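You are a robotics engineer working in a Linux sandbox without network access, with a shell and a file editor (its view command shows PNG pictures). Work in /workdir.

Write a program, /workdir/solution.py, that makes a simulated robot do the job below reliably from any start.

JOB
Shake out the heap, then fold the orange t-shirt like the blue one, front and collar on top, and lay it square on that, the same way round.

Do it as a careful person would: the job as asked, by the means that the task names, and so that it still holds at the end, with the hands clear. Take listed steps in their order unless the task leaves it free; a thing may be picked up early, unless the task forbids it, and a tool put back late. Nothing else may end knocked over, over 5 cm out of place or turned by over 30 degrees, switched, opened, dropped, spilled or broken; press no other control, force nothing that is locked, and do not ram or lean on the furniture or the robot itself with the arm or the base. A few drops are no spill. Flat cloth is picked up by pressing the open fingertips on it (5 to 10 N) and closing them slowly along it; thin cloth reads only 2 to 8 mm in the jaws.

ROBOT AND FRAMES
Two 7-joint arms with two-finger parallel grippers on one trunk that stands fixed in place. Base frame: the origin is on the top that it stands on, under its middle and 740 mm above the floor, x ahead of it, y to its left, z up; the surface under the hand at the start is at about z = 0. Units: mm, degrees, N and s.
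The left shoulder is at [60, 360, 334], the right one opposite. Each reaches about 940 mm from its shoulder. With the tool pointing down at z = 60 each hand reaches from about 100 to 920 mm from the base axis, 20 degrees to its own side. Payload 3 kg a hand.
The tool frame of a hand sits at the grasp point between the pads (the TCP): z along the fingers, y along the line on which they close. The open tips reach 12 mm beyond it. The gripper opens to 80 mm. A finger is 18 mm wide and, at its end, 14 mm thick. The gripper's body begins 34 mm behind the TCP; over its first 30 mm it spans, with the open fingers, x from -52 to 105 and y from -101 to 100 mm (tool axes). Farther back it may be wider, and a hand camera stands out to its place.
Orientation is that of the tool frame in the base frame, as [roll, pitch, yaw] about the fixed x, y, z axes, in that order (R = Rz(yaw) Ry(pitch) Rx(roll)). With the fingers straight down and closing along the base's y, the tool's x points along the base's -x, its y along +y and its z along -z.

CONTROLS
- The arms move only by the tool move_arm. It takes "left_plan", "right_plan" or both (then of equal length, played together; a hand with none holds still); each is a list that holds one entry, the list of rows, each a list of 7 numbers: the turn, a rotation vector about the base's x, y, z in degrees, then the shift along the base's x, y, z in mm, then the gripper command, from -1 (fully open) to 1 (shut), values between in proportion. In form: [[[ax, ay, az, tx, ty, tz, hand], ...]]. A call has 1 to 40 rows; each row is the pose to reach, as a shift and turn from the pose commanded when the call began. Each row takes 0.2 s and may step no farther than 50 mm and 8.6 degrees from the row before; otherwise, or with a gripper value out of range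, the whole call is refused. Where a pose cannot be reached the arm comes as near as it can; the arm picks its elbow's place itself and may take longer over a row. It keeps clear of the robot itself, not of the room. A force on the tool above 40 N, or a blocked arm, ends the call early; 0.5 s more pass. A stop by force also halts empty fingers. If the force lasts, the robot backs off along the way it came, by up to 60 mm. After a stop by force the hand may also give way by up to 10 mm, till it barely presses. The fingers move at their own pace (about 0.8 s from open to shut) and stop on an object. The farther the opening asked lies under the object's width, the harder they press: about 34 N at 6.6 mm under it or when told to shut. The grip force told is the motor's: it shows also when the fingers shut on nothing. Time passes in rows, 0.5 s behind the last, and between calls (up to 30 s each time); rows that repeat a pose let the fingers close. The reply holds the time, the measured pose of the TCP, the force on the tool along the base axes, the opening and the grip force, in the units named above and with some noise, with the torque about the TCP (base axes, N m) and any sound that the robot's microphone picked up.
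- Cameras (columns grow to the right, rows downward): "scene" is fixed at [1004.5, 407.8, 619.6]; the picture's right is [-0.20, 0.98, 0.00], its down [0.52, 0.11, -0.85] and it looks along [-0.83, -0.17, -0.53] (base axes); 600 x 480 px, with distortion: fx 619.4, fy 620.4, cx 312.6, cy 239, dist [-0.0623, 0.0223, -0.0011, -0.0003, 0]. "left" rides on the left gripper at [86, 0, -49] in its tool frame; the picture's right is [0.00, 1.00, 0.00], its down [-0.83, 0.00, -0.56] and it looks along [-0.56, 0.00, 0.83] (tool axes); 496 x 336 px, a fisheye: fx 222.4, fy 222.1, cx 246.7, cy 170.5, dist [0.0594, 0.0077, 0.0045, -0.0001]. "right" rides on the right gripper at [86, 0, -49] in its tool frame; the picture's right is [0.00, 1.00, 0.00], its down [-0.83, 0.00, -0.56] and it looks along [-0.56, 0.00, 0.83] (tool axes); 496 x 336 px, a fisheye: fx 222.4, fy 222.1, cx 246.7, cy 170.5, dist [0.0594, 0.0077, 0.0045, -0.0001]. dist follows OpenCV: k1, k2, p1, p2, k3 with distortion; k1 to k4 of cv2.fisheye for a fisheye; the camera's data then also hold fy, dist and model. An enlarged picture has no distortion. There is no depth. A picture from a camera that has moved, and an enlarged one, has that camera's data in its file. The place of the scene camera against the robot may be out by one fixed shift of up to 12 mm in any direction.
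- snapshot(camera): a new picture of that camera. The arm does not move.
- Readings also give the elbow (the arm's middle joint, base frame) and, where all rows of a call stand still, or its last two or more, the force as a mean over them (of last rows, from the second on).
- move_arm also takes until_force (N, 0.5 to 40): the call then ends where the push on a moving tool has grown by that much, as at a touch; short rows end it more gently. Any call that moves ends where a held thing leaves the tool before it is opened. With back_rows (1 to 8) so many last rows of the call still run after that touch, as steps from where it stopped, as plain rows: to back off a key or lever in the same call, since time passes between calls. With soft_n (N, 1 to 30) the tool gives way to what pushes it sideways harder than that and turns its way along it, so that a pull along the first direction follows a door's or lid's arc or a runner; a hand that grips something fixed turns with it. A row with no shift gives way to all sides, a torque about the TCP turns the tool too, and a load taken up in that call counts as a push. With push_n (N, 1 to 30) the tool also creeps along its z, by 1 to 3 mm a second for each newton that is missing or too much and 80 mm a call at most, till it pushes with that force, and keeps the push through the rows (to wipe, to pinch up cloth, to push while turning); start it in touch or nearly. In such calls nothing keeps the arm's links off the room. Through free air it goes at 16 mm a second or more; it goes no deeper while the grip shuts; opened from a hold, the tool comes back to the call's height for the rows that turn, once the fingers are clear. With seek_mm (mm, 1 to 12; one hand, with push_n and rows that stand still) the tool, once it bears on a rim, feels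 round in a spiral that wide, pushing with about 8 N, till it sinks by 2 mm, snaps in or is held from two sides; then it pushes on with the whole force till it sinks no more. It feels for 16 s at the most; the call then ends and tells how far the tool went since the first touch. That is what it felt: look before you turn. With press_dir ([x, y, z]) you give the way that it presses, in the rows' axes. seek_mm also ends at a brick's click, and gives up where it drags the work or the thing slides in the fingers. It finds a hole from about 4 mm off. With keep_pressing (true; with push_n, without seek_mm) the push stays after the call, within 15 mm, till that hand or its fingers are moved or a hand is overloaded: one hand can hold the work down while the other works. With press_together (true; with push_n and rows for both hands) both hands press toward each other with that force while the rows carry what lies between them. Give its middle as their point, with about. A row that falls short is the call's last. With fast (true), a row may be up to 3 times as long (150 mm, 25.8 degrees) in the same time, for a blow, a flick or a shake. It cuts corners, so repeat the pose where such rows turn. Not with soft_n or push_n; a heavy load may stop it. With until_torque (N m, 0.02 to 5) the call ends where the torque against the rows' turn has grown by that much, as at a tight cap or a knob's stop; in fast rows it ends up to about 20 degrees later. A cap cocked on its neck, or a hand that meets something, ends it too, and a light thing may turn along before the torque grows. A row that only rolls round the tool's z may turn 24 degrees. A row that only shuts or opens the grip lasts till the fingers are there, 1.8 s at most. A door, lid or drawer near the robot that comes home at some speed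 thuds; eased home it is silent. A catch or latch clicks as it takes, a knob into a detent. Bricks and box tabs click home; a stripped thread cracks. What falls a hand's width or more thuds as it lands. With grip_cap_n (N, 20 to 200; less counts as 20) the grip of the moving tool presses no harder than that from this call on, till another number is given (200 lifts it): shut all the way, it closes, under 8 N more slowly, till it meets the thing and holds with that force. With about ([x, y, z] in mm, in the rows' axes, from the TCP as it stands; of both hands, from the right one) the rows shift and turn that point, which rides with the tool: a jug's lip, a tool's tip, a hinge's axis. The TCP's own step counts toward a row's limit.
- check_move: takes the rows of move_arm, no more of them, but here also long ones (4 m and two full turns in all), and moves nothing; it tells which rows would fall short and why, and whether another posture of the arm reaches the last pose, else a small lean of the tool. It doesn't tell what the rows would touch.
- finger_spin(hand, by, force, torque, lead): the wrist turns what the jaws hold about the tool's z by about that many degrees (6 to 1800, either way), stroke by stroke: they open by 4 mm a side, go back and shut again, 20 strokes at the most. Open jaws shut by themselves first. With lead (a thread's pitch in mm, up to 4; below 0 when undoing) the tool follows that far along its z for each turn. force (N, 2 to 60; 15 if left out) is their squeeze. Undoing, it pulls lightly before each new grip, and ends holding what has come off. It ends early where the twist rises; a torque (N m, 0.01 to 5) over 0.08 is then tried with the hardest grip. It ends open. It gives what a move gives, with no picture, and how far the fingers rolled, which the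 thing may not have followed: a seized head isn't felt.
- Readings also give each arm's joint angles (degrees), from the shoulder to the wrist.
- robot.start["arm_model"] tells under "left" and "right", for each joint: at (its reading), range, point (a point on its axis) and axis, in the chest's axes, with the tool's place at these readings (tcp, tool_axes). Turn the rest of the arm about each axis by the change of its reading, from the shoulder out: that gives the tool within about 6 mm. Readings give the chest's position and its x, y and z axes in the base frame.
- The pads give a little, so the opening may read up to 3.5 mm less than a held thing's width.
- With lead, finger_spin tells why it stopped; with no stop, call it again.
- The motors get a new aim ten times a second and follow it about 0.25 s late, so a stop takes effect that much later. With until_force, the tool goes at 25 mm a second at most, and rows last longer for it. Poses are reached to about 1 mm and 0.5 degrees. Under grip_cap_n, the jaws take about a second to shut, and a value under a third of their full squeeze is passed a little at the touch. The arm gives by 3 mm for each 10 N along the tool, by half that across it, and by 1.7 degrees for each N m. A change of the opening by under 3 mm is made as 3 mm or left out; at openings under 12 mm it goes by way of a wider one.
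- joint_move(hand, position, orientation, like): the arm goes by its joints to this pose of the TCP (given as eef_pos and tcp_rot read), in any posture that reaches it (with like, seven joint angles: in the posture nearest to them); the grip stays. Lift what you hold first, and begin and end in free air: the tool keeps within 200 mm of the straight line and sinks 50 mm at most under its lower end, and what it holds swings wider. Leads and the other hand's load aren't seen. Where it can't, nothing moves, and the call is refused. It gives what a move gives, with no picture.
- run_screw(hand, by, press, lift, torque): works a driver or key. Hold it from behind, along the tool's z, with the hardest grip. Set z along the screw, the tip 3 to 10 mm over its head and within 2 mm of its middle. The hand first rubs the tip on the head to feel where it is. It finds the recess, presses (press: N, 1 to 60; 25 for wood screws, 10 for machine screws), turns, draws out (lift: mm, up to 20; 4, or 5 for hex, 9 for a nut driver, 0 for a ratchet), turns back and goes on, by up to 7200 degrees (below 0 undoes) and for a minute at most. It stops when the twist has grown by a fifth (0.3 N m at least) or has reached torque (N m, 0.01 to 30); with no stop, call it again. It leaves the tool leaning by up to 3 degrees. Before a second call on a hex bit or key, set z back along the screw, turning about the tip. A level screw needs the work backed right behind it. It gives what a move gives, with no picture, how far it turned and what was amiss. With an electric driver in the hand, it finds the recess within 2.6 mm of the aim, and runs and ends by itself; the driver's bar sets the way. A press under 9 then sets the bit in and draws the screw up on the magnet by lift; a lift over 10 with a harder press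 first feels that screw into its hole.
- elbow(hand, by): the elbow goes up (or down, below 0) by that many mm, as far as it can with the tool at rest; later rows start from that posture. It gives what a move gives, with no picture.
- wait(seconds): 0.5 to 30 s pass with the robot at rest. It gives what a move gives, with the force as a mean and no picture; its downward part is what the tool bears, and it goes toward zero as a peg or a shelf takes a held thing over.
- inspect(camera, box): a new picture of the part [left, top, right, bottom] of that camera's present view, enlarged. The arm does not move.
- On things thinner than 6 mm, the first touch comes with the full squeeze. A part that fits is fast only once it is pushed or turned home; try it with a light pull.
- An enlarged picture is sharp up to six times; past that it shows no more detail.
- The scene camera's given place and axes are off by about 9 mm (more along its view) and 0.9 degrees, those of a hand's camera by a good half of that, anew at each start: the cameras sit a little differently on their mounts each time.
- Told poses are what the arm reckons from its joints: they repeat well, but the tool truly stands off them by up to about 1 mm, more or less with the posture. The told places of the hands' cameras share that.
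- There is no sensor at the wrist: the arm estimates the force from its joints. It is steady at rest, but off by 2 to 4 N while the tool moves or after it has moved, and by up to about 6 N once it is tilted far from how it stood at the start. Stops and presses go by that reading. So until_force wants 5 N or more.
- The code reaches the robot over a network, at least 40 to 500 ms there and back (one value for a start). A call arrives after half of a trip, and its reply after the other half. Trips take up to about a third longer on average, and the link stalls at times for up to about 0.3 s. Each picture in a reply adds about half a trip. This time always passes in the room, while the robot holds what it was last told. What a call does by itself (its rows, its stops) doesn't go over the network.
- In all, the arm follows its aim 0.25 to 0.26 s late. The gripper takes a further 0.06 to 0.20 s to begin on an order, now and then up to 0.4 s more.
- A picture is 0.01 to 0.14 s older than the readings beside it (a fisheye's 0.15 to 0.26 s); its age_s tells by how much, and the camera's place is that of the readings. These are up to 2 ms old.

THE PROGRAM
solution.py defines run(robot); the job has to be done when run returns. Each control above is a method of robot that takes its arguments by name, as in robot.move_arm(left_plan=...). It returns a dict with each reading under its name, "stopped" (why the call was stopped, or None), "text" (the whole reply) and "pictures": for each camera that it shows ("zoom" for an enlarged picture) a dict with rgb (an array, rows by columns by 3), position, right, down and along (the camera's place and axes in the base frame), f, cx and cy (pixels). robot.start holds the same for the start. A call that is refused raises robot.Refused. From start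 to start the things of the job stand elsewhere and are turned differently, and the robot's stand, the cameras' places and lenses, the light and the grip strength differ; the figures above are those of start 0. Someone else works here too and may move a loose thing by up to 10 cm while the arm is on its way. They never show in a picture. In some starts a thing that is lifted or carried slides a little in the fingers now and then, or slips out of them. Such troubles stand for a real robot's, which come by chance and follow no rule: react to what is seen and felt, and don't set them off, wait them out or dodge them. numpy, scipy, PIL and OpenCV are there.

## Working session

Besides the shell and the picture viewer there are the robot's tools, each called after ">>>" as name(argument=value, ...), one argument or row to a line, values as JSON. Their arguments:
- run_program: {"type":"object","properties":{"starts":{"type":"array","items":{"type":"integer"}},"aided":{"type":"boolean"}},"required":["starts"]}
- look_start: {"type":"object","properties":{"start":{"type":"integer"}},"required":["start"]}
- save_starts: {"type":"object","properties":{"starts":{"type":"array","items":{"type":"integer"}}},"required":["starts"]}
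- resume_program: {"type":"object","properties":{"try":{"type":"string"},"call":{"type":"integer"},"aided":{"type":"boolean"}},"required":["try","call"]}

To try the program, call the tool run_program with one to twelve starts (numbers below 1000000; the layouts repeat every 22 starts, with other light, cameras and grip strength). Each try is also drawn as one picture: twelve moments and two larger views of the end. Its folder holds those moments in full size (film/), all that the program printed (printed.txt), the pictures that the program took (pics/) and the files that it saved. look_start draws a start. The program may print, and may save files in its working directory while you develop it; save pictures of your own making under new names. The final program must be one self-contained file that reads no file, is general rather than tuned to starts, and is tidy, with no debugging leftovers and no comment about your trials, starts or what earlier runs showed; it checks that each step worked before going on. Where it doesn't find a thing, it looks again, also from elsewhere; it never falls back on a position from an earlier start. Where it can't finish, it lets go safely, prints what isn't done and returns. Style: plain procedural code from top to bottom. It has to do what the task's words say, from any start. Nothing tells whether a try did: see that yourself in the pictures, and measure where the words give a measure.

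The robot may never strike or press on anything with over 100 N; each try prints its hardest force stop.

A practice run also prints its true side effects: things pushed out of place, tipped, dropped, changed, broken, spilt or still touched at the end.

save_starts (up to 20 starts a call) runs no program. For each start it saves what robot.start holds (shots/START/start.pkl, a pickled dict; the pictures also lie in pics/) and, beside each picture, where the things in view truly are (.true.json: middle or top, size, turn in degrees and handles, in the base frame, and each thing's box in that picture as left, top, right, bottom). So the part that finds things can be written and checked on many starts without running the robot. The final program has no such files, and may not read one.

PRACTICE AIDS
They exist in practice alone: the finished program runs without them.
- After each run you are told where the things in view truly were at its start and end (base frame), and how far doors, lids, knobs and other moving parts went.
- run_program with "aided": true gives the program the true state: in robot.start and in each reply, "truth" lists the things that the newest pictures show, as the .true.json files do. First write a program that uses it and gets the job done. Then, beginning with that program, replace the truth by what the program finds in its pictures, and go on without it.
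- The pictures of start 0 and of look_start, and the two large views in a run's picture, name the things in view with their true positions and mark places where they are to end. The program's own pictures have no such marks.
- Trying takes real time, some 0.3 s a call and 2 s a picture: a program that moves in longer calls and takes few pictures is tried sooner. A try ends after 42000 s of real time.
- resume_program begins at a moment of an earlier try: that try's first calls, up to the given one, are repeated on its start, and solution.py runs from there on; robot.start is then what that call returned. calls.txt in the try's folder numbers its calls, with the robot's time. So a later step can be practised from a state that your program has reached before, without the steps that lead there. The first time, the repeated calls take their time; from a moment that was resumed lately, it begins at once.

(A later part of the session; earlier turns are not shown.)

```bash
cd /workdir && cat dev/parts/4_*.py dev/parts/5_*.py
```

```text
# ---------------------------------------------------------------- handling cloth

def holding(hands, middle, z, angle, span=0, roll=10):
    """Poses of shut hands that stand span apart along angle, with their cameras outward.

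    The wrists of hands that are close together roll apart, unless the arm is bent too sharply for that.
    """
    poses = {}
    for h in hands:
        outward = SIDE[h] * heading(angle)
        p = middle + outward * span / 2
        lean = (len(hands) == 2) * (np.asarray(span) < 200) * np.clip((abs(p - SHOULDER[h]) + z - 390) / 8, 0, roll)
        poses[h] = pose(p, np.maximum(z, height(p, 5) + 22), angle - 90 - 90 * SIDE[h], outward * lean)
    return poses


def descent(h, grip, opening, inward, levels):
    """Poses so far above a pinch, with the jaws open and the finger on the inward side over the grip."""
    p = flat(grip) - inward * opening / 2
    lean = lean_of(leaned(h, pose(p, PINCH_Z, grip[..., 3], lean_of(grip))))
    z = PINCH_Z + 0.15 * abs(lean) + scene["pile_top"] * (off_pile(p) < -5)
    return pose(p[..., None], z[..., None] + levels, grip[..., 3:4], lean[..., None], opening)


def pinch_room(grips, opening, inward=0):
    return room({h: descent(h, grip, opening, inward, [135, 60, 0]) for h, grip in grips.items()}).min(-1)


def holds(h, least=0.7):
    return h in shut_hands() and least < now["reply"][h + "_opening"]


def check_hold(hands):
    for h in hands:
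        if not holds(h):
            raise RuntimeError(f"the {h} hand holds no cloth")


def pinch(grips, opening, inward=0, least=1.5):
    """Presses the open fingertips on the cloth and shuts them slowly; the one on the inward side stands still."""
    above = {h: descent(h, grip, opening, inward, [135, 42]) for h, grip in grips.items()}
    middle = np.mean([flat(p) for p in [*grips.values(), *(now[h] for h in shut_hands())]])
    aside = {h: unit(flat(grip) - middle) * over(150 - abs(flat(grip) - middle)) for h, grip in grips.items()}
    if pinch_room(grips, opening, inward) < -8:
        raise RuntimeError("no room for the pinch")
    travel({h: way[0] + pose(aside[h], 0, 0) for h, way in above.items()})
    go(above, 100)
    gaps = np.r_[np.linspace(opening, 12, 5), 0, 0]
    for h, grip in grips.items():
        on_pile = above[h][1, 2] > 80
        way = descent(h, grip, opening, inward, [25, 20, 15, 10, 6, 4, 2] + [0, -2, -4] * int(on_pile))
        deeper = 0
        for _ in range(3):
            go({h: way}, may_stop=True, anyway=True, until_force=9 if on_pile else 12)
            z = max(way[-1, 2] - 2, now["reply"][h + "_eef_pos"][2] - 2.2) - deeper
            go({h: pose(flat(grip) - inward * gaps / 2, z + (gaps == 0), grip[3], lean_of(way[-1]), gaps)}, may_stop=True, anyway=True)
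            if holds(h, least) or z > way[6, 2] + 14:
                break
            deeper += -1 if now["reply"]["stopped"] else 0.6
            go({h: pose(flat(now[h]), now[h][2] + np.array([4, 4, 4]), grip[3], lean_of(now[h]), opening)}, anyway=True)
    check_hold(grips)


def let_go(hands, toward, opening, stroke=0, climb=0):
    """Opens with one finger standing still, strokes the cloth's edge flat and rises."""
    shifts = toward * (opening * np.array([0.25] + [0.5] * 6) + stroke * np.array([0, 0, 0, 0.5, 1, 1, 1]))
    rises = np.array([0, 0, 0, climb / 2, climb, 50, 110])
    gaps = opening * np.array([0.5] + [1] * 6)
    keep = [0, 1, 2, 3, 4, 5, 6] if stroke > 20 else [0, 1, 2, 4, 5, 6] if stroke else [0, 1, 2, 5, 6]
    go({h: pose(flat(now[h]) + shifts, now[h][2] + rises, now[h][3], lean_of(now[h]), gaps)[keep] for h in hands}, anyway=True)


def rise(h):
    """Lifts an open hand off the cloth, away from the other hand and the trunk."""
    aside = np.r_[0, 70 * heading(np.arange(0, 360, 45))]
    ways = pose(flat(now[h]) + np.outer(aside, [0, 1]), now[h][2] + np.array([45, 120]), now[h][3], lean_of(now[h]), 34)
    go({h: ways[np.argmax(np.minimum(room({h: ways[:, 1]}, now), 70) - abs(aside) / 10)]}, 70, anyway=True)


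def set_down(hands):
    """Lowers what these hands hold, opens them and lifts them clear."""
    ways = {}
    for h in hands:
        low = min(now[h][2], height(flat(now[h])) + 45)
        lean = unit(lean_of(now[h])) * min(abs(lean_of(now[h])), 12) * (abs(flat(now["left"] - now["right"])) < 200)
        ways[h] = pose(flat(now[h]), low, now[h][3], lean, np.array([0, 34, 34, 34]))
    if ways:
        if room(rows_through(ways, 45), now).min() < 0:
            travel({})
        go(ways, anyway=True)
    for h in ways:
        rise(h)


def lift(goals, speed):
    """Peels the held shirt off what it lies on and takes it to these poses. It must not drag over the pile."""
    start, end = (np.mean([flat(poses[h]) for h in goals]) for poses in (now, goals))
    along, choices = scene["shirt"] - start, []
    for peel in (1.2, 0.8, 0.4, 0) if off_pile(start + along * np.arange(3)).min() < -10 else (0.4, 0):
        middle = start + peel * along * np.array([0.2, 0.75, 1, 0.5, 0]) + (end - start) * np.array([0, 0, 0, 0.5, 1])
        for share in np.array([[0, 0.1, 0.4, 0.7, 1], [0.2, 0.7, 1, 1, 1]]):
            ways = {}
            for h, goal in goals.items():
                first, last = flat(now[h]) - start + 1e-6, flat(goal) - end + 1e-6
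                ways[h] = now[h] + np.outer(share, goal - now[h])
                z = now[h][2] + (goal[2] - now[h][2]) * np.array([0.15, 0.5, 1, 1, 1])
                ways[h][:, :3] = in_space(middle + first * (last / first) ** share, z)
            choices.append((min(room(rows_through(ways, speed), now)[1:].min(), -2), ways))
    go(max(choices, key=lambda c: c[0])[1], speed)
    check_hold(goals)


def push_pile(goal):
    """Slides the pile toward this frame by one push of open fingers, low against a side. False if it is there already."""
    pile, miss = scene["pile"], local(scene["pile"], goal[0])
    if abs(miss) <= PILE_SLACK:
        return False
    ahead = 1j ** round(np.angle(miss, deg=True) / 90)
    far = (miss / ahead).real
    share = np.r_[0, 0, 0, np.linspace(0, 1, 4), 1, 1]
    middle = place(pile, share * ahead * (far + 1j * np.clip((miss / ahead).imag, -far / 4, far / 4)))
    turn = share * np.clip(np.angle(goal[1] / pile[1], deg=True), -far / 6, far / 6)
    behind = 103 + 9 * abs(ahead.real) + np.array([35, 25, 25, 0, 0, 0, 0, 25, 45])
    z = np.array([140, 40, 21, 21, 21, 21, 21, 21, 140])
    back, choices = -ahead * pile[1] * heading(turn), []
    for h, (facing, lean) in itertools.product(HANDS, ((1, 22), (-1, 12))):
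        easy = np.angle(pile[0] - SHOULDER[h], deg=True) - 45 * SIDE[h]
        yaw = easy + np.angle(facing * back[0] / heading(easy), deg=True) + turn
        way = pose(middle + behind * back, z, yaw, lean * back, 80)
        spare = min(room({h: way + pose(0, 45, 0)}).min(), 25)
        effort = awkward(h, flat(way) + 6 * lean_of(way)).max() / 3 + abs(pile[0] - SHOULDER[h]) / 100
        choices.append((spare + lean - 5 * over(-spare) - effort, spare, h, way))
    _, spare, h, way = max(choices, key=lambda c: c[0])
    if spare < -8:
        raise RuntimeError("no room to push the pile")
    travel({h: way[0]})
    scene.setdefault("home", pile)
    go({h: way[1]}, anyway=True)
    go({h: way[2:-1]}, 12, anyway=True)
    scene["pile"] = middle[-1], pile[1] * heading(turn[-1])
    go({h: way[-1]}, anyway=True)
    return True


def recover(keep_hold):
    """After a hitch: opens the hands and lifts them clear. One that holds the shirt up may keep it."""
    now["reply"] = now["robot"].wait(seconds=0.5)
    take_bearings(HANDS)
    keeper = [h for h in HANDS if keep_hold and holds(h) and now[h][2] > 120][:1]
    holders = [] if keeper else list(filter(holds, HANDS))
    for h in HANDS:
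        try:
            if h in keeper:
                scene["shirt"] = flat(now[h])
            elif h not in holders and (now[h][6] == 0 or now[h][2] < 120):
                go({h: pose(flat(now[h]), now[h][2] + np.zeros(3), now[h][3], lean_of(now[h]), 34)}, anyway=True)
                rise(h)
            if h == HANDS[-1]:
                set_down(holders)
        except (RuntimeError, now["robot"].Refused) as hitch:
            print("while letting go:", hitch)


# ---------------------------------------------------------------- choosing places

def awkward(h, p):
    """How hard it is for this hand to work at p."""
    reach = abs(p - SHOULDER[h])
    cramped = over(310 - reach) + 2 * over(280 - reach) + 3 * over(260 - abs(p - SHOULDER[OTHER[h]]))
    return cramped + over(reach - 680) + over(170 - np.real(p))


def pair_cost(frame, spot):
    """How hard it is to work with the left hand at this spot of the frame and the right one opposite."""
    askew = abs(np.angle(frame[1], deg=True))
    return awkward("left", place(frame, spot)) + awkward("right", place(frame, np.conj(spot))) + askew / 4


def crowding(frame, half, mind_pile=True):
    """The cost of a cloth of this half outline reaching onto the pile, against the arms or over the table's edge."""
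    free = [-outside(scene["table"], GRID) - 5] + [abs(GRID - s) - 105 for s in SHOULDER.values()]
    free += [off_pile(GRID) - 15] * mind_pile
    rim = even_outline(mirrored(half))[0]
    points = place((frame[0][:, None], frame[1][:, None]), np.r_[rim[::4], (rim[::12] + rim.mean()) / 2, rim.mean()])
    depth = over(-value_at(np.min(free, 0), points)).max(1)
    return 5 * depth + depth**2 / 4


def spots(xs, ys, angles, lengths=0):
    """Every combination of a place, a direction and a length."""
    return [a.ravel() for a in np.meshgrid(xs[:, None] + 1j * ys, heading(angles), lengths)]


def cheapest(cost, margin):
    """The index of the cheapest candidate that leaves the arms room (margin gives that)."""
    for chunk in np.argsort(cost)[:1600].reshape(-1, 40):
        spare = margin(chunk)
        if spare.max() > 6:
            return chunk[np.argmin(cost[chunk] + over(20 - spare) + 1e4 * (spare <= 6))]
    raise RuntimeError("no room to lay the shirt")


# ---------------------------------------------------------------- shaking out

def shake_and_lay(hands, frame, laid, cost, drop, span=0, halt=999):
    """Lifts the held shirt, shakes it and lays its free end out flat; the hands keep their hold.

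    The cheapest of the candidates is taken and given back: frame is where the free end comes to lie,
    pointing away from the hands, laid is how far they have room to draw back and drop how high they begin.
    """
    def way(k):
        away, far = frame[1][k, None], laid[k, None]
        back = np.minimum(far, [-20, -65, 25, -20, 5, 110, halt, 999])
        z = (drop + 0 * laid)[k, None] - back + [95, 95, 95, 50, 0, 0, 0, 0]
        z[..., -1] = 30 if halt < 999 else 45
        spans = span - over(span - HEM_SPAN) * np.array([0, 0, 0, 0, 0, 0.7, 1, 1])
        angle = pair_angle(away * (1j if len(hands) == 2 else -SIDE[hands[0]]))
        return holding(hands, frame[0][k, None] - away * back, z, angle, spans)

    k = cheapest(cost, lambda k: (room(way(k), PARK) + [0, 10, 10, 0, 0, 0, 0, 0]).min(-1))
    ways = way(k)
    scene["lay"] = None, None
    travel({})
    lift({h: p[0] for h, p in ways.items()}, 90)
    go({h: p[[2, 1] * 3 + [0] * 5] for h, p in ways.items()}, 135)
    go({h: p[3:-1] for h, p in ways.items()})
    scene["shirt"] = frame[0][k] - frame[1][k] * min(laid[k], 300) / 2
    check_hold(hands)
    return (frame[0][k], frame[1][k]), laid[k]


def lay_in_line(h):
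    """Lays the shirt that hangs from this hand in a line, with its lowest tip toward the other hand."""
    end, away, laid = spots(np.arange(160, 401, 20), SIDE[h] * np.arange(20, 261, 20),
                            -90 * SIDE[h] + np.arange(-45, 46, 7.5), 270)
    frame = (end + away * laid, away)
    cost = crowding(frame, [100 + 70j, -300 + 70j]) / 2 + 2 * awkward(OTHER[h], place(frame, 66)) + awkward(h, end) / 2
    cost += abs(frame[0] - 280 + 50j * SIDE[h]) / 3
    return shake_and_lay([h], frame, laid, cost, TIP_DROP)[0]


def toward_trunk(lengths, aside):
    """Candidates for a lay with both hands that ends before the trunk: frames, lengths and costs."""
    end, away, laid = spots(np.arange(110, 321, 15), np.arange(-aside, aside + 1, 15), np.arange(-45, 46, 7.5), lengths)
    return (end + away * laid, away), laid, lengths.max() - laid + 0.15 * pair_cost((end, away), 130j)


def look_ahead(lay):
    """What the two hands that hold the shirt see of its laid end, each on its side; the strip between is filled in."""
    q, hand = local(lay, GRID), local(lay, flat(now["left"]))
    grid = place(lay, q.real + 1j * np.where(q.imag > 0, 1, -1) * np.maximum(abs(q.imag), 45))
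    left, right = (from_above(corrected(p), height(grid) + 4, grid) for p in snap(HANDS))
    colours = np.where(q.imag[..., None] * hand.imag > 0, left, right)
    colours[q.real < hand.real + 25] = np.nan
    return find_shirt(colours)


def lay_by_tips(span):
    """Lays out what hangs below the two held tips; gives the frame of that and what the hands see of it."""
    frame, laid, cost = toward_trunk(np.array([120, 135, 150]), 90)
    cost += crowding(frame, [28, 28 + 150j, -90 + 170j, -190 + 170j]) + pair_cost(frame, -30 + 128j)
    cost += 2 * abs(np.angle(frame[1], deg=True)) + abs(frame[0].imag) / 2
    lay = shake_and_lay(HANDS, frame, laid, cost, TIPS_DROP, span)[0]
    return lay, look_ahead(lay)


def lay_way(frame, size=205):
    """The two hands' way that lays the folded shirt of this length on a pile in this frame, collar first."""
    origin, direction = np.asarray(frame[0])[..., None], np.asarray(frame[1])[..., None]
    along = size / 2 + 5 - (size - 15) * np.array([0, 0, 0.32, 0.64, 0.9, 1])
    z = scene["pile_top"] + size * np.array([1, 0.71, 0.65, 0.48, 0.24, 0]) + [55, 0, 0, 0, 0, 27]
    return holding(HANDS, origin + direction * along, z, pair_angle(direction / 1j), 2 * GRIP_ASIDE + 2, 15)


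def hem_lays():
    """Candidates for a lay by the hem (frames, lengths, costs and drops), and where the best one needs the pile.

    The shirt lies either clear of the pile or with its neck on the pile's middle.
    The cost tells how well the hands will then get at sleeves, hem, waist and pile.
    """
    frame, laid, cost = toward_trunk(np.arange(HEM_ROOM - 45, HEM_ROOM + 1, 15), 180)
    half, pile = [-55, 8 + 72j, -35 + 195j, -85 + 220j, -170 + 195j, -250 + 145j], scene["pile"]
    cost += pair_cost(frame, -160 + 62j) + pair_cost(frame, -40 + 62j) - 0.4 * (HEM_ROOM - laid)
    cost += sum(4 * over(315 - abs(place(frame, -328 + 62j * SIDE[h]) - SHOULDER[h])) for h in HANDS)
    for sleeve in (-102 + 170j, -102 - 170j):
        cost += np.minimum(*(awkward(h, place(frame, sleeve)) for h in HANDS))
    beside = crowding(frame, half) + 1.3 * over(35 - off_pile(frame[0])) + 20 * over(3 - room(lay_way(pile)).min())
    turned = -heading(np.clip(np.angle(-pile[1], deg=True), -62, 62))
    slide = abs(place(frame, 15) - pile[0])
    upon = crowding(frame, half, False) + PILE_COST + slide / 2 + 3 * over(400 * abs(turned - pile[1]) - slide - 20)
    upon += (slide > PILE_SLACK) * (SLIDE_COST + 10 * over(outside(scene["table"], place(frame, 15)) + 85))
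    best = np.argsort(cost + np.minimum(beside, upon))[:400]
    frame, on_pile = (frame[0][best], frame[1][best]), (upon < beside)[best]
    grips = holding(HANDS, place(frame, -332 + 12 * on_pile), 0, pair_angle(1j * frame[1]), 2 * GRIP_ASIDE)
    cost = (cost + np.minimum(beside, upon))[best] + 5 * over(8 - pinch_room(grips, 28, frame[1]))
    cost += on_pile * 10 * over(10 - room(lay_way((place(frame, 15), turned))).min(-1))
    needed = (place(frame, 15)[cost.argmin()], turned) if on_pile[cost.argmin()] else pile
    return (frame, laid[best], cost, HEM_DROP + scene["pile_top"] * on_pile), needed


def lay_by_hem(grips, inward, lays):
    """Takes the hem's corners and lays the whole shirt out with its collar away from the robot."""
    pinch(grips, 28, inward)
    lay, laid = shake_and_lay(HANDS, *lays, HEM_SPAN, 220)
    taut = HEM_DROP - 22 - 0.7 * height(place(lay, -35), 5)
    back = min(laid - 12, taut)
    ends = holding(HANDS, place(lay, -np.array([back, laid])), 30, pair_angle(1j * lay[1]), HEM_SPAN)
    for h, (end, last) in ends.items():
        lean = lean_of(leaned(h, last))
        ends[h] = pose(flat(end), 20 + 0.42 * abs(lean), end[3], lean)
    go(ends)
    let_go(HANDS, -lay[1], 24, min(laid - 12 - back, 48))
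    scene["lay"] = "by the hem", lay


def best_grip(h, spot, inward):
    """A grip for this spot, across the inward direction if there is room for that, and its margin."""
    grips = holding([h], spot, 0, GRIP_ANGLES)
    spare = pinch_room(grips, 40)
    k = np.argmax(np.minimum(spare, 20) - abs(GRIP_ANGLES - 90) / 30 + 5 * abs((heading(GRIP_ANGLES) / inward).real))
    return {h: grips[h][k]}, spare[k]


def take(hands, spot, inward):
    """Pinches this spot with the first of these hands that has room; gives that hand."""
    for h in hands:
        grip, spare = best_grip(h, spot, inward)
        if spare > 0:
            pinch(grip, 40)
            return h
    raise RuntimeError("the shirt is out of reach")


def just_inside(shirt, tip):
    """A spot on the cloth just inside this point of its outline, and the direction that leads there."""
    inward = unit(GRID[shirt["mask"] & (abs(GRID - tip) < 45)].mean() - tip)
    return tip + 24 * inward, inward


def outermost(shirt, frame, around, outward, within):
    """The outline's outermost point near this place of the frame."""
    points = local(frame, shirt["edge"][0])
    return shirt["edge"][0][np.argmax((points / outward).real - 100 * over(abs(points - around) - within))]


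def best_fit(shirt, model, directions):
    frame = fits(shirt["edge"], model, directions, 1)[0]
    return matched(shirt["edge"], model, frame).mean(), frame


def face_up(shirt, around):
    return np.sum(abs(shirt["print"] - around) < 70) * CELL**2 > 600


def edge_along(shirt, frame, start, direction):
    """How far the cloth reaches from a point of the frame in this direction."""
    steps = np.arange(0, 400.0)
    on_cloth = value_at(shirt["mask"], place(frame, start + direction * steps))
    return steps[on_cloth.argmin()]


def pair_grips(shirt, frame, asides, inset):
    """Grips for both hands at these places across the frame, just inside the far edge, and their inward direction."""
    left, right = (place(frame, 1j * s - 70 - inset + edge_along(shirt, frame, 1j * s - 70, 1)) for s in asides)
    return holding(HANDS, (left + right) / 2, 0, pair_angle(left - right), abs(left - right)), 1j * unit(left - right)


def hem_fit(shirt, lay):
    return best_fit(shirt, pattern(HEM), lay[1] * heading(np.arange(-36, 37, 3)))


def flat_hem(shirt, lay):
    """The grips for the hem's corners and their inward direction, if the hem lies flat there; else None."""
    share, frame = hem_fit(shirt, lay)
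    if share < 0.8 or area(shirt["mask"]) < 39000:
        return None
    asides = [side * (np.clip(edge_along(shirt, frame, -24, 1j * side), 125, 160) - 18) for side in (1, -1)]
    grips, inward = pair_grips(shirt, frame, asides, 32)
    return (grips, inward) if pinch_room(grips, 28, inward) > -3 else None


def nearest_first(spot):
    return sorted(HANDS, key=lambda h: awkward(h, spot) + abs(spot - SHOULDER[h]) / 20)


def take_tip(shirt, merit):
    """Takes the shirt by the point of its outline with the most merit, if that is a sound place to pinch."""
    points, normals = shirt["edge"]
    inside = points - 24 * normals
    unsound = over(outside(scene["table"], points) + 30) + 3 * over(40 - abs(off_pile(inside) - 5))
    unsound += np.minimum(*(awkward(h, inside) for h in HANDS))
    luck = now["dice"].uniform(0, 1 + 40 * scene["hitches"], len(points))
    spot, inward = just_inside(shirt, points[np.argmax(merit - unsound + luck)])
    take(nearest_first(spot), spot, inward)


def take_sleeve(shirt, frame, crosswise):
    """Takes the shirt that lies in this frame by a sleeve. Taken crosswise, it will come to lie the other side up."""
    choices = []
    for h in HANDS:
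        side = 1j * SIDE[h] * (-1 if crosswise else 1)
        spot, inward = just_inside(shirt, outermost(shirt, frame, -120 + 185 * side, side, 70))
        choices.append((min(best_grip(h, spot, inward)[1], 20) + abs(local(frame, spot).imag) / 5, h, spot, inward))
    _, h, spot, inward = max(choices, key=lambda c: c[0])
    take([h], spot, inward)


def pass_on(h):
    """Lays out the shirt that hangs from this hand and takes its lowest tip. If both then hold a tip, goes on with both."""
    line = lay_in_line(h)
    shirt = glance(line[0])
    if shirt is None:
        raise RuntimeError("the shirt is out of sight")
    tip = outermost(shirt, line, -80, 1, 220)
    spot, inward = just_inside(shirt, tip)
    if local(line, tip).real > -15 and best_grip(OTHER[h], spot, inward)[1] > 0:
        return spread(take([OTHER[h]], spot, inward))
    set_down([h])
    take(nearest_first(spot), spot, inward)


def spread(newest):
    """Trades the two held tips for the corners that hang lowest, till the hem lies flat before the hands."""
    span = TIPS_SPAN
    for trades in range(4):
        lay, shirt = lay_by_tips(span)
        if shirt is None:
            break
        if hem_fit(shirt, lay)[0] > 0.75:
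            set_down(HANDS)
            return scene.update(lay=("by two tips", lay))
        points = local(lay, shirt["edge"][0])
        corner = np.argmax(points.real + 0.55 * abs(points.imag) - 9 * over(-105 - points.real))
        h = HANDS[int(points[corner].imag < 0)]
        spot, inward = just_inside(shirt, shirt["edge"][0][corner])
        if trades == 3 or best_grip(h, spot, inward)[1] <= 0:
            break
        set_down([h])
        newest = take([h], spot, inward)
        between = np.hypot(TIPS_DROP + points[corner].real - 24, span / 2 + abs(points[corner].imag))
        span = np.clip(between - 30, 200, TIPS_SPAN)
    set_down([OTHER[newest]])
```

```bash
cd /workdir && cat dev/parts/6_*.py; cat dev/hooks.py dev/once.py build.sh
```

```text
# ---------------------------------------------------------------- folding

def widths(shirt, frame, places):
    """How far the cloth reaches to the left and to the right at these places of its length."""
    return np.array([[edge_along(shirt, frame, t, 1j * side) for t in places] for side in (1, -1)])


def top_of(shirt, lay):
    """The frame of a shirt that was laid by its hem, and whether it lies flat."""
    model = pattern(TOP + [-165 + 170j, -175 + 143j, -330 + 143j])
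    model = part_of(model, (abs(model[0].imag) < 110) | (model[0].real < -180))
    _, frame = best_fit(shirt, model, lay[1] * heading(np.arange(-6, 7, 2)))
    shoulders = matched(shirt["edge"], model, frame)[model[0].real > -58].mean()
    return frame, shoulders > 0.55 and widths(shirt, frame, (-90, -120)).min() > 110


def pair(left, right, z=0):
    """Poses of the two shut hands at these places."""
    return holding(HANDS, (left + right) / 2, z, pair_angle(left - right), abs(left - right))


def page_turn(start, goal, last, rise):
    """Places and heights along a half circle that ends so high above what lies at the goal."""
    sweep = np.linspace(0, np.pi, 7)[1:]
    z = np.interp(sweep, [0, np.pi], [height(start, 5) + 18, height(goal) + last]) + min(0.39 * abs(goal - start), rise) * np.sin(sweep)
    return start + (goal - start) * (1 - np.cos(sweep)) / 2, z


def turn_flap(choices, inward):
    """Pinches an edge and turns it inward like a page. False if there is no room for that.

    A choice is a cost and one move (start, goal, lean) for each hand that takes part.
    """
    best = (-np.inf, None, None)
    for cost, moves in sorted(choices, key=lambda c: c[0]):
        if best[0] > 5 - cost:
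            break
        for hands, *angles in itertools.product((HANDS, HANDS[::-1]), *[pair_angle(inward * np.array([1j, -1j]))] * len(moves)):
            grips, ways, effort = {}, {}, 0
            for h, angle, (start, goal, lean) in zip(hands, angles, moves):
                yaw = angle - 90 - 90 * SIDE[h]
                lean *= 1 if (lean / heading(yaw)).real > 0 else 0.6
                grips[h], ways[h] = pose(start, 0, yaw, lean), pose(*page_turn(start, goal, 30, 60), yaw, lean)
                effort += abs(angle - 90) / 50 + awkward(h, start) / 20 + abs(start - SHOULDER[h]) / 100
            spare = min(pinch_room(grips, 28, inward), room(ways).min(), 20)
            if spare > -5:
                best = max(best, (spare - 5 * over(-spare) - cost - effort / len(moves), grips, ways), key=lambda c: c[0])
    _, grips, ways = best
    if grips is None:
        return False
    pinch(grips, 28, inward)
    go(ways)
    check_hold(grips)
    let_go(grips, inward, 30, 8, 15)
    return True


def fold_side(shirt, frame, side):
    """Folds a side across the back by its sleeve and its corner of the hem, or draws a folded sleeve farther in.

    A sleeve that looks short has a pleat in it, and one beside the pile has to climb it: both go the farther.
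    """
    inward, sleeves = -1j * side * frame[1], []
    reaches = np.min([widths(shirt, frame, CHEST + off)[int(side < 0)] for off in (-8, 8)], 0)
    for along, reach in zip(CHEST, reaches):
        for short in (0, 18, 36) if reach > 180 else (0, -10) if reaches.max() > 135 else (18, 30, 0):
            aside = reach - 32 - short
            if reaches.max() > 135:
                far = 2 * (aside + 2 - FOLD_LINE) + 0.35 * over(217 - reach) + 0.25 * height(place(frame, along))
                cost = 0.5 * abs(short) + over(abs(along + 90) - 15)
            else:
                far, cost = 2 * (reach + 4 - FOLD_LINE), 0.2 * abs(short - 18)
            start = place(frame, along + 1j * side * aside)
            cost += reaches.max() - reach + 2 * over(outside(scene["table"], start) + 40)
            if reach > 0.85 * reaches.max():
                sleeves.append((cost, start, start + far * (inward + 0.04 * frame[1])))
    hem = near_end(shirt, frame, [110 * side], 34)[0].real
    aside = min(edge_along(shirt, frame, hem, 1j * side), 150) - 32
    choices = [(cost + 60, [(*sleeve, 0)]) for cost, *sleeve in sleeves]
    if hem < -270 and aside > 95:
        corner = place(frame, hem + 1j * side * np.array([aside, 2 * HEM_LINE - aside]))
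        choices += [(cost + lean / 4, [(*sleeve, lean * frame[1]), (*corner, 0)]) for cost, *sleeve in sleeves for lean in (0, 20)]
    return turn_flap(choices, inward)


def fold_corner(shirt, frame, side, hem):
    """Lays a corner of the hem toward the hem's middle."""
    corner = outermost(shirt, frame, hem + 40 + 130j * side, unit(-0.6 + 1j * side), 90)
    start = corner + 34 * just_inside(shirt, corner)[1]
    goal = place(frame, hem + 22 + 1j * (10 * side + local(frame, corner).imag / 4))
    return turn_flap([(up, [(start + up * frame[1], goal + up * frame[1], 0)]) for up in (0, 15, 30)], -1j * side * frame[1])


def near_end(shirt, frame, asides, inset):
    """Places in the frame, at these distances from its middle, so far inside the end that is toward the robot."""
    return np.array([1j * s - 100 + inset - edge_along(shirt, frame, 1j * s - 100, -1) for s in asides])


def fold_hem(shirt, frame, hem):
    """Pinches the hem's ends, with the flaps that lie on them, and lays it up to the collar."""
    choices = []
    for inset in range(30, 106, 15):
        left, right = widths(shirt, frame, hem + inset + np.array([-10, 0, 10])).mean(1)
        for shift in (0, -6, 6):
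            span = max((left + right) - 34, 2 * GRIP_ASIDE)
            ends = hem + inset + 1j * ((left - right) / 2 + shift + np.array([0.5, -0.5]) * span)
            start, goal = place(frame, np.array([ends.mean(), -2 * HALF - hem - inset - 14 + 1j * shift]))
            grips = pair(*place(frame, ends))
            ways = holding(HANDS, *page_turn(start, goal, 38, 150), pair_angle(1j * frame[1]), span + 2)
            spare = min(pinch_room(grips, 28, frame[1]), room(ways).min(), 4)
            choices.append((5 * spare - inset - 2 * abs(shift), spare, grips, ways))
    _, spare, grips, ways = max(choices, key=lambda c: c[0])
    if spare < -8:
        raise RuntimeError("the hem is out of reach")
    pinch(grips, 28, frame[1])
    go(ways)
    check_hold(HANDS)
    let_go(HANDS, frame[1], 28)
    scene["shirt"] = place(frame, -100)


def turn_over(shirt, frame):
    """Lifts the folded shirt by its fold and lays it front up on the pile."""
    middle = -np.diff(widths(shirt, frame, (55 - HALF, 70 - HALF)).mean(1))[0] / 2
    ends = near_end(shirt, frame, middle + np.array([1, -1]) * (GRIP_ASIDE - 8), 0) + [8j, -8j]
    choices = [(inset, pair(*place(frame, ends + inset))) for inset in (40, 33, 50, 60, 70)]
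    inset, grips = max(choices, key=lambda c: min(pinch_room(c[1], 30, frame[1]), 0))
    size = inset - 10 - ends.real.mean()
    pinch(grips, 30, frame[1], 2)
    scene["lay"] = None, None
    lift({h: way[0] for h, way in lay_way(scene["pile"], size).items()}, 45)
    follow_pile([corrected(p) for p in snap(HANDS)])
    scene["shirt"] = scene["pile"][0]
    go(lay_way(scene["pile"], size))
    check_hold(HANDS)
    let_go(HANDS, -scene["pile"][1], 30, 30)
    scene["lay"] = "folded", None


def squared(shirt, frame):
    """The frame, set anew on the top and the middle of a shirt whose sides are folded in."""
    top = np.mean([edge_along(shirt, frame, aside - 100, 1) for aside in (40j, -40j)]) - 100
    left, right = np.median(widths(shirt, frame, np.arange(-50, -171, -15)), 1)
    return place(frame, top + 0.5j * (left - right)), frame[1]


def fold(shirt, frame):
    """Does the next fold of the shirt that lies face down in this frame. False if it no longer lends itself to that."""
    end = np.median(near_end(shirt, frame, (-35, 0, 35), 0).real)
    reaches = widths(shirt, frame, CHEST)
    scene["folds"] += 1
    if end > -140 or np.median(reaches, 1).min() < 45 or scene["folds"] > 9:
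        return False
    wide = [side for side, reach in zip((1, -1), reaches) if (reach + np.clip(reaches.sum(0) - 155, 0, 14)).max() > 110]
    if end < -250 and scene["folds"] <= 4 and any(fold_side(shirt, frame, side) for side in wide):
        return True
    if reaches.sum(0).max() > 205:
        return False
    if end > -250:
        turn_over(shirt, frame)
        return True
    hem = widths(shirt, frame, end + np.arange(15, 90, 10)).max(1)
    flared = [side for side, reach in zip((1, -1), hem) if reach > 84 + 12 * scene["corners"]]
    if scene["corners"] < 2 and any([fold_corner(shirt, frame, side, end) for side in flared]):
        scene["corners"] += 1
    else:
        frame = squared(shirt, frame)
        scene["lay"] = "face down", frame
        fold_hem(shirt, frame, np.median(near_end(shirt, frame, (-50, -35, 35, 50), 0).real))
    return True


def folded_frame(shirt, slack):
    """The frame of the shirt if it lies neatly folded, front up, else None."""
    if not face_up(shirt, shirt["middle"]) or not 0.7 < area(shirt["mask"]) / 32000 < 1.4:
        return None
    points, normals = shirt["edge"]
    turn = heading(cv2.minAreaRect(np.c_[points.real, points.imag].astype("f4"))[2]) * 1j ** np.arange(4)
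    direction = turn[np.argmax(((shirt["middle"] - shirt["print"].mean()) / turn).real)]
    q = points / direction
    low, high = (np.percentile(q.real, k) + 1j * np.percentile(q.imag, k) for k in (2, 98))
    frame, size = ((low + high) / 2 * direction, direction), high - low
    filled = area(shirt["mask"]) / (size.real * size.imag)
    jutting = max((points / d).real.max() - np.median((points / d).real[(normals / d).real > 0.7]) for d in turn)
    print_at = local(frame, shirt["print"].mean())
    sized = max(abs(size.real - 199), abs(size.imag - 180)) < 22 + slack
    return frame if sized and filled > 0.84 - slack / 100 and jutting < 15 + slack and abs(print_at.imag) < 22 + slack else None


def off_target(frame):
    """How far the folded shirt's corners are from where they belong."""
    corners = np.array([95 + 84j, 95 - 84j, -95 + 84j, -95 - 84j])
    miss = local(scene["pile"], place(frame, corners)) - corners
    return max(abs(miss.real).max(), abs(miss.imag).max())


# ---------------------------------------------------------------- the job

def advance():
    """Does the next step: with the shirt in a hand, or else after a look at it. True once it lies folded on the pile."""
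    if shut_hands():
        return pass_on(shut_hands()[0])
    shirt = look() if scene["shirt"] is not None else None
    if shirt is None:
        scene["shirt"] = survey(now["dice"].uniform(-12, 12) if "camera_error" in scene else 0)
        return False
    how, frame = scene["lay"] if scene["hitches"] < 3 else (None, None)
    if how == "by two tips" and (grips := flat_hem(shirt, frame)):
        lays, needed = hem_lays()
        if not push_pile(needed):
            lay_by_hem(*grips, lays)
        return False
    if how == "by the hem":
        frame, lies_flat = top_of(shirt, frame)
        if face_up(shirt, place(frame, -145)) or not lies_flat:
            return take_sleeve(shirt, frame, face_up(shirt, place(frame, -145)))
        how = "face down"
        scene.update(lay=(how, frame), folds=0, corners=0)
    if how == "face down" and fold(shirt, frame):
        return False
    if how == "folded" and (packet := folded_frame(shirt, 3 * bool(frame))):
        if frame:
            scene["pile"] = place(packet, frame[0]), packet[1] * frame[1]
        if off_target(packet) < 20 and shirt["blue beside"] < 400:
            scene["lay"] = how, (local(packet, scene["pile"][0]), scene["pile"][1] / packet[1])
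            at_home = not push_pile(scene.get("home", scene["pile"]))
            scene["shirt"] = scene["pile"][0]
            return at_home
    needed = hem_lays()[1]
    way_clear = off_pile(shirt["edge"][0] - np.linspace(0, needed[0] - scene["pile"][0], 8)[:, None]).min() > 15
    if scene["hitches"] or not way_clear or not push_pile(needed):
        take_tip(shirt, abs(shirt["edge"][0] - shirt["middle"]))
    return False


def run(robot):
    scene.clear()
    scene.update(shirt=None, lay=(None, None), hitches=0)
    now.clear()
    now.update(robot=robot, reply=robot.start, dice=np.random.default_rng(0))
    take_bearings(HANDS)
    for _ in range(ROUNDS):
        try:
            if advance():
                print("The orange t-shirt lies folded on the blue one.")
                return
            scene["hitches"] = 0
        except (RuntimeError, robot.Refused) as hitch:
            print("step broken off:", hitch)
            scene["hitches"] += 1
            recover(scene["hitches"] < 2)
            if scene["hitches"] > 7:
                break
    recover(False)
    print("Not done: the orange t-shirt does not lie neatly folded on the blue one.")


# ======== dev hooks
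import os, time, pickle, traceback
_T0 = time.time(); _N = [0]
_MOCK = os.environ.get("MOCKDIR")
LIMIT = float(os.environ.get("LIMIT", 420))
def say(*a):
    with open("log.txt", "a") as f: f.write(" ".join(map(str, a)) + "\n")
print = say
def _c(p): return f"({p.real:.0f},{p.imag:.0f})"
def _f(fr): return _c(fr[0]) + f"@{np.angle(fr[1], deg=True):.0f}"
def _t(): return f"t={now['reply']['time']:.0f} c={_V.get('calls')}"
def _wrap(name, after=None, before=None):
    f = globals()[name]
    def g(*a, **k):
        if before: before(*a, **k)
        r = f(*a, **k)
        if after: after(r, *a, **k)
        return r
    globals()[name] = g
_V = {"tag": "start"}
def _tag(t): return lambda *a, **k: _V.update(tag=t)
def _save():
    if "im" in _V: cv2.imwrite(_V["name"], _V["im"][::-1, ::-1, ::-1])
def _px(p): q = (np.asarray(p) - _V["o"]) / 1.5; return np.stack([q.imag, q.real], -1).round().astype("i4")
def _dots(P, c):
    for q in _px(P): cv2.circle(_V["im"], tuple(map(int, q)), 0, c)
def _truth(key):
    return [t for t in _V.get("truth") or [] if key in t["name"]]
def _after_follow(r, pics):
    _V["pic"] = pics[0]
    if len(pics) > 1: say("   hang", _true_in((np.mean([flat(now[h]) for h in HANDS]), 1j * unit(flat(now["left"]) - flat(now["right"])))))
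    if abs(_V.get("pile", 0) - scene["pile"][0]) > 4: say("   pile", _f(scene["pile"]), [(t["centre"], t.get("yaw")) for t in _truth("blue") + _truth("yellow")]); _V["pile"] = scene["pile"][0]
_wrap("follow_pile", _after_follow)
def _marks(sh):
    if sh: _dots(sh["edge"][0], (0, 255, 0))
    _dots(even_outline(place(scene["pile"], mirrored(FOLDED)))[0][::2], (255, 255, 255))
    if "last" in _V: _dots(place(_V["last"], np.r_[np.arange(-60, 61, 6) * 1j, -np.arange(0, 90, 6)]), (120, 120, 255))
    for t in _truth("orange"):
        if "own_corners" in t:
            for k, q in enumerate(_px(flat(np.array(t["own_corners"] + [t["neck"]])))): cv2.putText(_V["im"], "o", (int(q[0]) - 4, int(q[1]) + 3), 0, 0.45, [(255, 0, 255), (255, 0, 255), (0, 0, 0), (0, 0, 0), (255, 255, 255)][k], 1)
    _save()
    if abs(_V.get("blue", 0) - (b := sum(flat(np.array(t["centre"])) for t in _truth("blue")))) > 3 and b: _V["blue"] = b; say("   blue at", _c(b), [t.get("yaw") for t in _truth("blue")])
def _after_look(sh, p, z=0):
    _N[0] += 1
    c = sh["middle"] if sh else p
    _V["o"] = c - 300 - 300j; g = _V["o"] + 1.5 * (np.arange(400)[:, None] + 1j * np.arange(400))
    _V["im"] = np.clip(np.exp(np.nan_to_num(from_above(_V["pic"], height(g) + 4, g))) * 1.4, 0, 255).astype("u1")
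    _V["name"] = f"v_{_N[0]:02d}.png"
    pickle.dump({"pic": _V["pic"], "scene": dict(scene), "truth": _V.get("truth"), "last": _V.get("last"), "call0": _V.get("call0", 0), "now": {h: now[h] for h in HANDS}}, open(f"s_{_N[0]:02d}.pkl", "wb"))
    _marks(sh)
    say(f"L{_N[0]} {_t()} real={time.time()-_T0:.0f} step={_V['tag']}", sh and f"mid {_c(sh['middle'])} area {area(sh['mask'])/1000:.0f} print {len(sh['print'])*CELL**2:.0f} whole {sh['whole']} held {shut_hands()}")
_wrap("glance", _after_look)
def _after_fit(r, sh, model, dirs):
    if r[0] > 0.62: _dots(place(r[1], model[0]), (80, 200, 255)); _save()
    say(f"   fit {len(model[0])} {r[0]:.2f} {_f(r[1])}")
_wrap("best_fit", _after_fit)
_wrap("top_of", lambda r, sh, lay: say("   top", _f((local(lay, r[0][0]), r[0][1] / lay[1])), r[1], widths(sh, r[0], (-60, -90, -120)).astype(int).tolist()))
def _before_pinch(grips, opening, inward=0, least=0):
    if "im" in _V:
        for h, g in grips.items():
            d = 1j * heading(g[3]) * opening / 2; m = flat(g) - inward * opening / 2
            cv2.line(_V["im"], *[tuple(map(int, q)) for q in _px([m - d, m + d])], (255, 255, 0) if h == "left" else (0, 255, 255), 2)
        _save()
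    _V["tries"] = []
def _hands(hs): return " ".join(f"{h[0]}{now[h][:6].round().astype(int).tolist()} op {now['reply'][h+'_opening']}" for h in hs)
_wrap("pinch", lambda r, grips, *a, **k: say("   pinch", _t(), _hands(grips), *_V["tries"]), _before_pinch)
def _after_go(r, ways, speed=45, may_stop=False, **k):
    R = now["reply"]
    if may_stop:
        h = list(ways)[0]; _V["tries"].append(f"[z{R[h+'_eef_pos'][2]} F{R[h+'_wrist_force'][2]:.0f}{' STOP' if R['stopped'] else ''}" if k else f"{R[h+'_opening']}{' STOP' if R['stopped'] else ''}]")
    for h in ways:
        if not _MOCK:
            e = np.linalg.norm(arm_balls(h, now[h])[0][len(HAND_BALLS)] - R[h + "_elbow"])
            if e > 130 and abs(e - _V.get("e", 0)) > 30: _V["e"] = e; say("   elbow off", h, round(e), now[h].round().tolist(), R[h + "_joint angles"])
            q5 = R[h + "_joint angles"][4]
            if abs(q5) > 50 and abs(q5 - _V.get("q5" + h, 0)) > 25: _V["q5" + h] = q5; say("   wrist off", h, now[h].round().tolist(), R[h + "_joint angles"])
_wrap("go", _after_go)
def _after_lay(r, hands, frame, laid, cost, drop, span=0, halt=999):
    _V["last"] = r[0]; _V["tag"] = "hem" if halt < 999 else "line" if len(hands) == 1 else "tips"
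    say("   laid", _V["tag"], _f(r[0]), r[1], f"span {span:.0f} off pile {off_pile(r[0][0]):.0f}", _t(), _hands(hands))
def _after_tips(r, *a):
    lay, sh = r
    _N[0] += 1
    _V["o"] = place(lay, -70) - 300 - 300j; g = _V["o"] + 1.5 * (np.arange(400)[:, None] + 1j * np.arange(400))
    a, b = (from_above(corrected(p), height(g) + 4, g) for p in _V["snap"])
    _V["im"] = np.clip(np.exp(np.nan_to_num(np.where(local(lay, g)[..., None].imag > 0, a, b))) * 1.4, 0, 255).astype("u1")
    _V["name"] = f"v_{_N[0]:02d}.png"
    pickle.dump({"pics": _V["snap"], "scene": dict(scene), "frame": lay, "truth": _V.get("truth"), "now": {h: now[h] for h in HANDS}}, open(f"m_{_N[0]:02d}.pkl", "wb"))
    _marks(sh)
    say(f"L{_N[0]} {_t()} real={time.time()-_T0:.0f} step=held", sh and f"area {area(sh['mask'])/1000:.0f} print {len(sh['print'])*CELL**2:.0f}", _true_in(lay))
_wrap("snap", lambda r, hs: _V.update(snap=r))
_wrap("flat_hem", lambda r, *a: r and say("   flat hem")); _wrap("take_sleeve", None, lambda sh, fr, c: say("   sleeve, crosswise", c))
_wrap("shake_and_lay", _after_lay)
_wrap("fold_side", None, _tag("sleeve")); _wrap("fold_corner", None, _tag("corner")); _wrap("fold_hem", None, _tag("half")); _wrap("turn_over", None, _tag("folded"))
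def _shot(tag):
    if _MOCK or not _V.get("film"): return
    p = np.mean([now[h][:3] for h in shut_hands()], 0) - [0, 0, 120] if shut_hands() else in_space(scene["shirt"], 40)
    c = _V["scenecam"]; x, y, d = (p - c["position"]) @ camera_axes(c); r = min(c["f"] * (200 if shut_hands() else 160) / abs(d), 299)
    u, v = np.clip(c["cx"] + c["f"] * x / d, r, 600 - r), np.clip(c["cy"] + c["f"] * y / d, min(r, 240), 480 - min(r, 240))
    try: z = now["robot"].inspect(camera="scene", box=[max(0, int(u - r)), max(0, int(v - r)), min(600, int(u + r)), min(480, int(v + r))])["pictures"]["zoom"]["rgb"]
    except now["robot"].Refused: return
    _V["k"] = _V.get("k", 0) + 1; cv2.imwrite(f"x_{_V['k']:02d}{tag}.png", z[..., ::-1])
_wrap("lift", lambda *a: _V["tag"] == "folded" and _shot("hang"))
_wrap("turn_over", lambda *a: _shot("done"))
def _after_push(r, goal):
    if r: _V["tag"] = "pushed"; _V["pile"] = 0; say("   pushed", _t(), "goal", _f(goal), "thought", _f(scene["pile"]), _hands(HANDS))
_wrap("push_pile", _after_push)
_wrap("let_go", None, lambda hs, *a, **k: say("   release", _t(), _hands(hs)))
_wrap("recover", None, lambda k: say("   recover", _t(), _hands(HANDS), _V.get("tries", "")) or _V.update(tag=_V["tag"].rstrip("X") + "X"))
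_wrap("survey", lambda r, *a: say("survey", _t(), r, "pile" in scene and (_f(scene["pile"]), round(scene["pile_top"]), scene["table"][1].round().tolist(), scene["camera_error"].round(1).tolist())))
def _true_in(fr):
    return [np.round(np.c_[local(fr, flat(P)).real, local(fr, flat(P)).imag, P[:, 2]]).astype(int).tolist() for P in [np.array(t["own_corners"] + [t["neck"], t["centre"]]) for t in _truth("orange") if "own_corners" in t]]
def _shape_in(fr):
    return [(np.round(np.c_[local(fr, flat(P)).real, local(fr, flat(P)).imag, P[:, 2]]).astype(int).tolist(), t["top_z"], t["lies_open"]) for t in _truth("orange") for P in [np.array(t["corners"])]]
_wrap("fold", None, lambda sh, fr: say("   widths", widths(sh, fr, range(-60, -361, -30)).astype(int).tolist(), _true_in(fr)))
def _packet(sh):
    points, normals = sh["edge"]
    turn = heading(cv2.minAreaRect(np.c_[points.real, points.imag].astype("f4"))[2]) * 1j ** np.arange(4)
    direction = turn[np.argmax(((sh["middle"] - (sh["print"].mean() if len(sh["print"]) else 0)) / turn).real)]
    q = points / direction
    low, high = (np.percentile(q.real, k) + 1j * np.percentile(q.imag, k) for k in (2, 98))
    jut = [round((points / d).real.max() - np.median((points / d).real[(normals / d).real > 0.7])) for d in direction * 1j ** np.arange(4)]
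    return ((low + high) / 2 * direction, direction), high - low, jut
def _after_folded(r, sh, slack):
    fr, size, jut = _packet(sh); far = abs(fr[0] - scene["pile"][0]) > 100
    say("   folded", "OK" if r else "NO", "size", _c(size), "fill", round(area(sh["mask"]) / (size.real * size.imag), 2), "jut", jut, "at", _f((local(scene["pile"], fr[0]), fr[1] / scene["pile"][1])), round(off_target(fr)))
    say("   true", _true_in(fr if far else scene["pile"]), _shape_in(fr if far else scene["pile"]), [(t["centre"], t.get("yaw")) for t in _truth("blue")], _f(scene["pile"]))
    if not _MOCK:
        z = now["robot"].inspect(camera=_V["pic"]["hand"], box=[178, 60, 318, 200])["pictures"]["zoom"]["rgb"]
        cv2.imwrite(f"z_{_N[0]:02d}.png", z[..., ::-1])
_wrap("folded_frame", _after_folded)
def _before_adv():
    if now["reply"]["time"] - now["robot"].start["time"] > LIMIT + 140 * (scene["lay"][0] in ("by the hem", "face down", "folded", "carried")): raise SystemExit
_wrap("advance", None, _before_adv)
_run = run
class _Spy:
    def __init__(s, r): s.r = r; s.start = r.start; s.Refused = r.Refused; _V["calls"] = 0
    def __getattr__(s, name):
        def f(**k):
            try: out = getattr(s.r, name)(**k)
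            except s.Refused as e: say("   REFUSED", name, str(e)[:160], k.get("position", "")); raise
            _V["calls"] += 1
            if "short" in out.get("text", ""): say("   TEXT", out["text"][max(0, out["text"].index("short") - 60):][:260].replace("\n", " "))
            if name == "snapshot": _V["truth"] = out.get("truth")
            return out
        return f
def run(robot):
    if "scene" in robot.start.get("pictures", {}): _V["scenecam"] = robot.start["pictures"]["scene"]; _V["film"] = True
    try: _run(_Spy(robot))
    except SystemExit: say("time limit")
    except Exception: say(traceback.format_exc()[-900:])
    say("end", _t(), f"real={time.time()-_T0:.0f}")
_go = go
def go(*a, **k):
    try: return _go(*a, **k)
    except RuntimeError as e:
        if "no room" in str(e):
            hs, m = now["m"][0]; i, j = np.unravel_index(m.argmin(), m.shape)
            say("   NOROOM", (["arms"] + [h + x for h in hs for x in ("near", "far", "twist", "wristpole", "trunk", "pile")])[i], round(m.min()), f"row {j}/{m.shape[1]}", [f.name for f in traceback.extract_stack() if f.name not in ("g", "go")][-3:])
        raise
_wrap("lay_by_tips", _after_tips)
# practice only: stop after so many folds; slide home even a packet that the check rejects
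FOLDS_WANTED = 1
_wrap("turn_over", lambda *a: _V.update(folds=_V.get("folds", 0) + 1))
def _enough(*a):
    if _V.get("folds", 0) >= FOLDS_WANTED: raise SystemExit
_wrap("take_tip", None, _enough)
_strict = folded_frame
def folded_frame(sh, slack):
    return _strict(sh, slack) or _packet(sh)[0]
#!/bin/bash
cd /workdir; cat dev/parts/[1-6]_*.py > dev/core.py
sed 's/^    return np.min(np.broadcast_arrays(\*margins), 0)/    now["m"] = [now.get("m", [0])[-1], (list(poses), np.array(np.broadcast_arrays(*margins)))]; return np.min(np.broadcast_arrays(*margins), 0)/' dev/core.py | cat - dev/hooks.py "$@" > solution.py; python3 -m py_compile solution.py && wc -l dev/core.py
```

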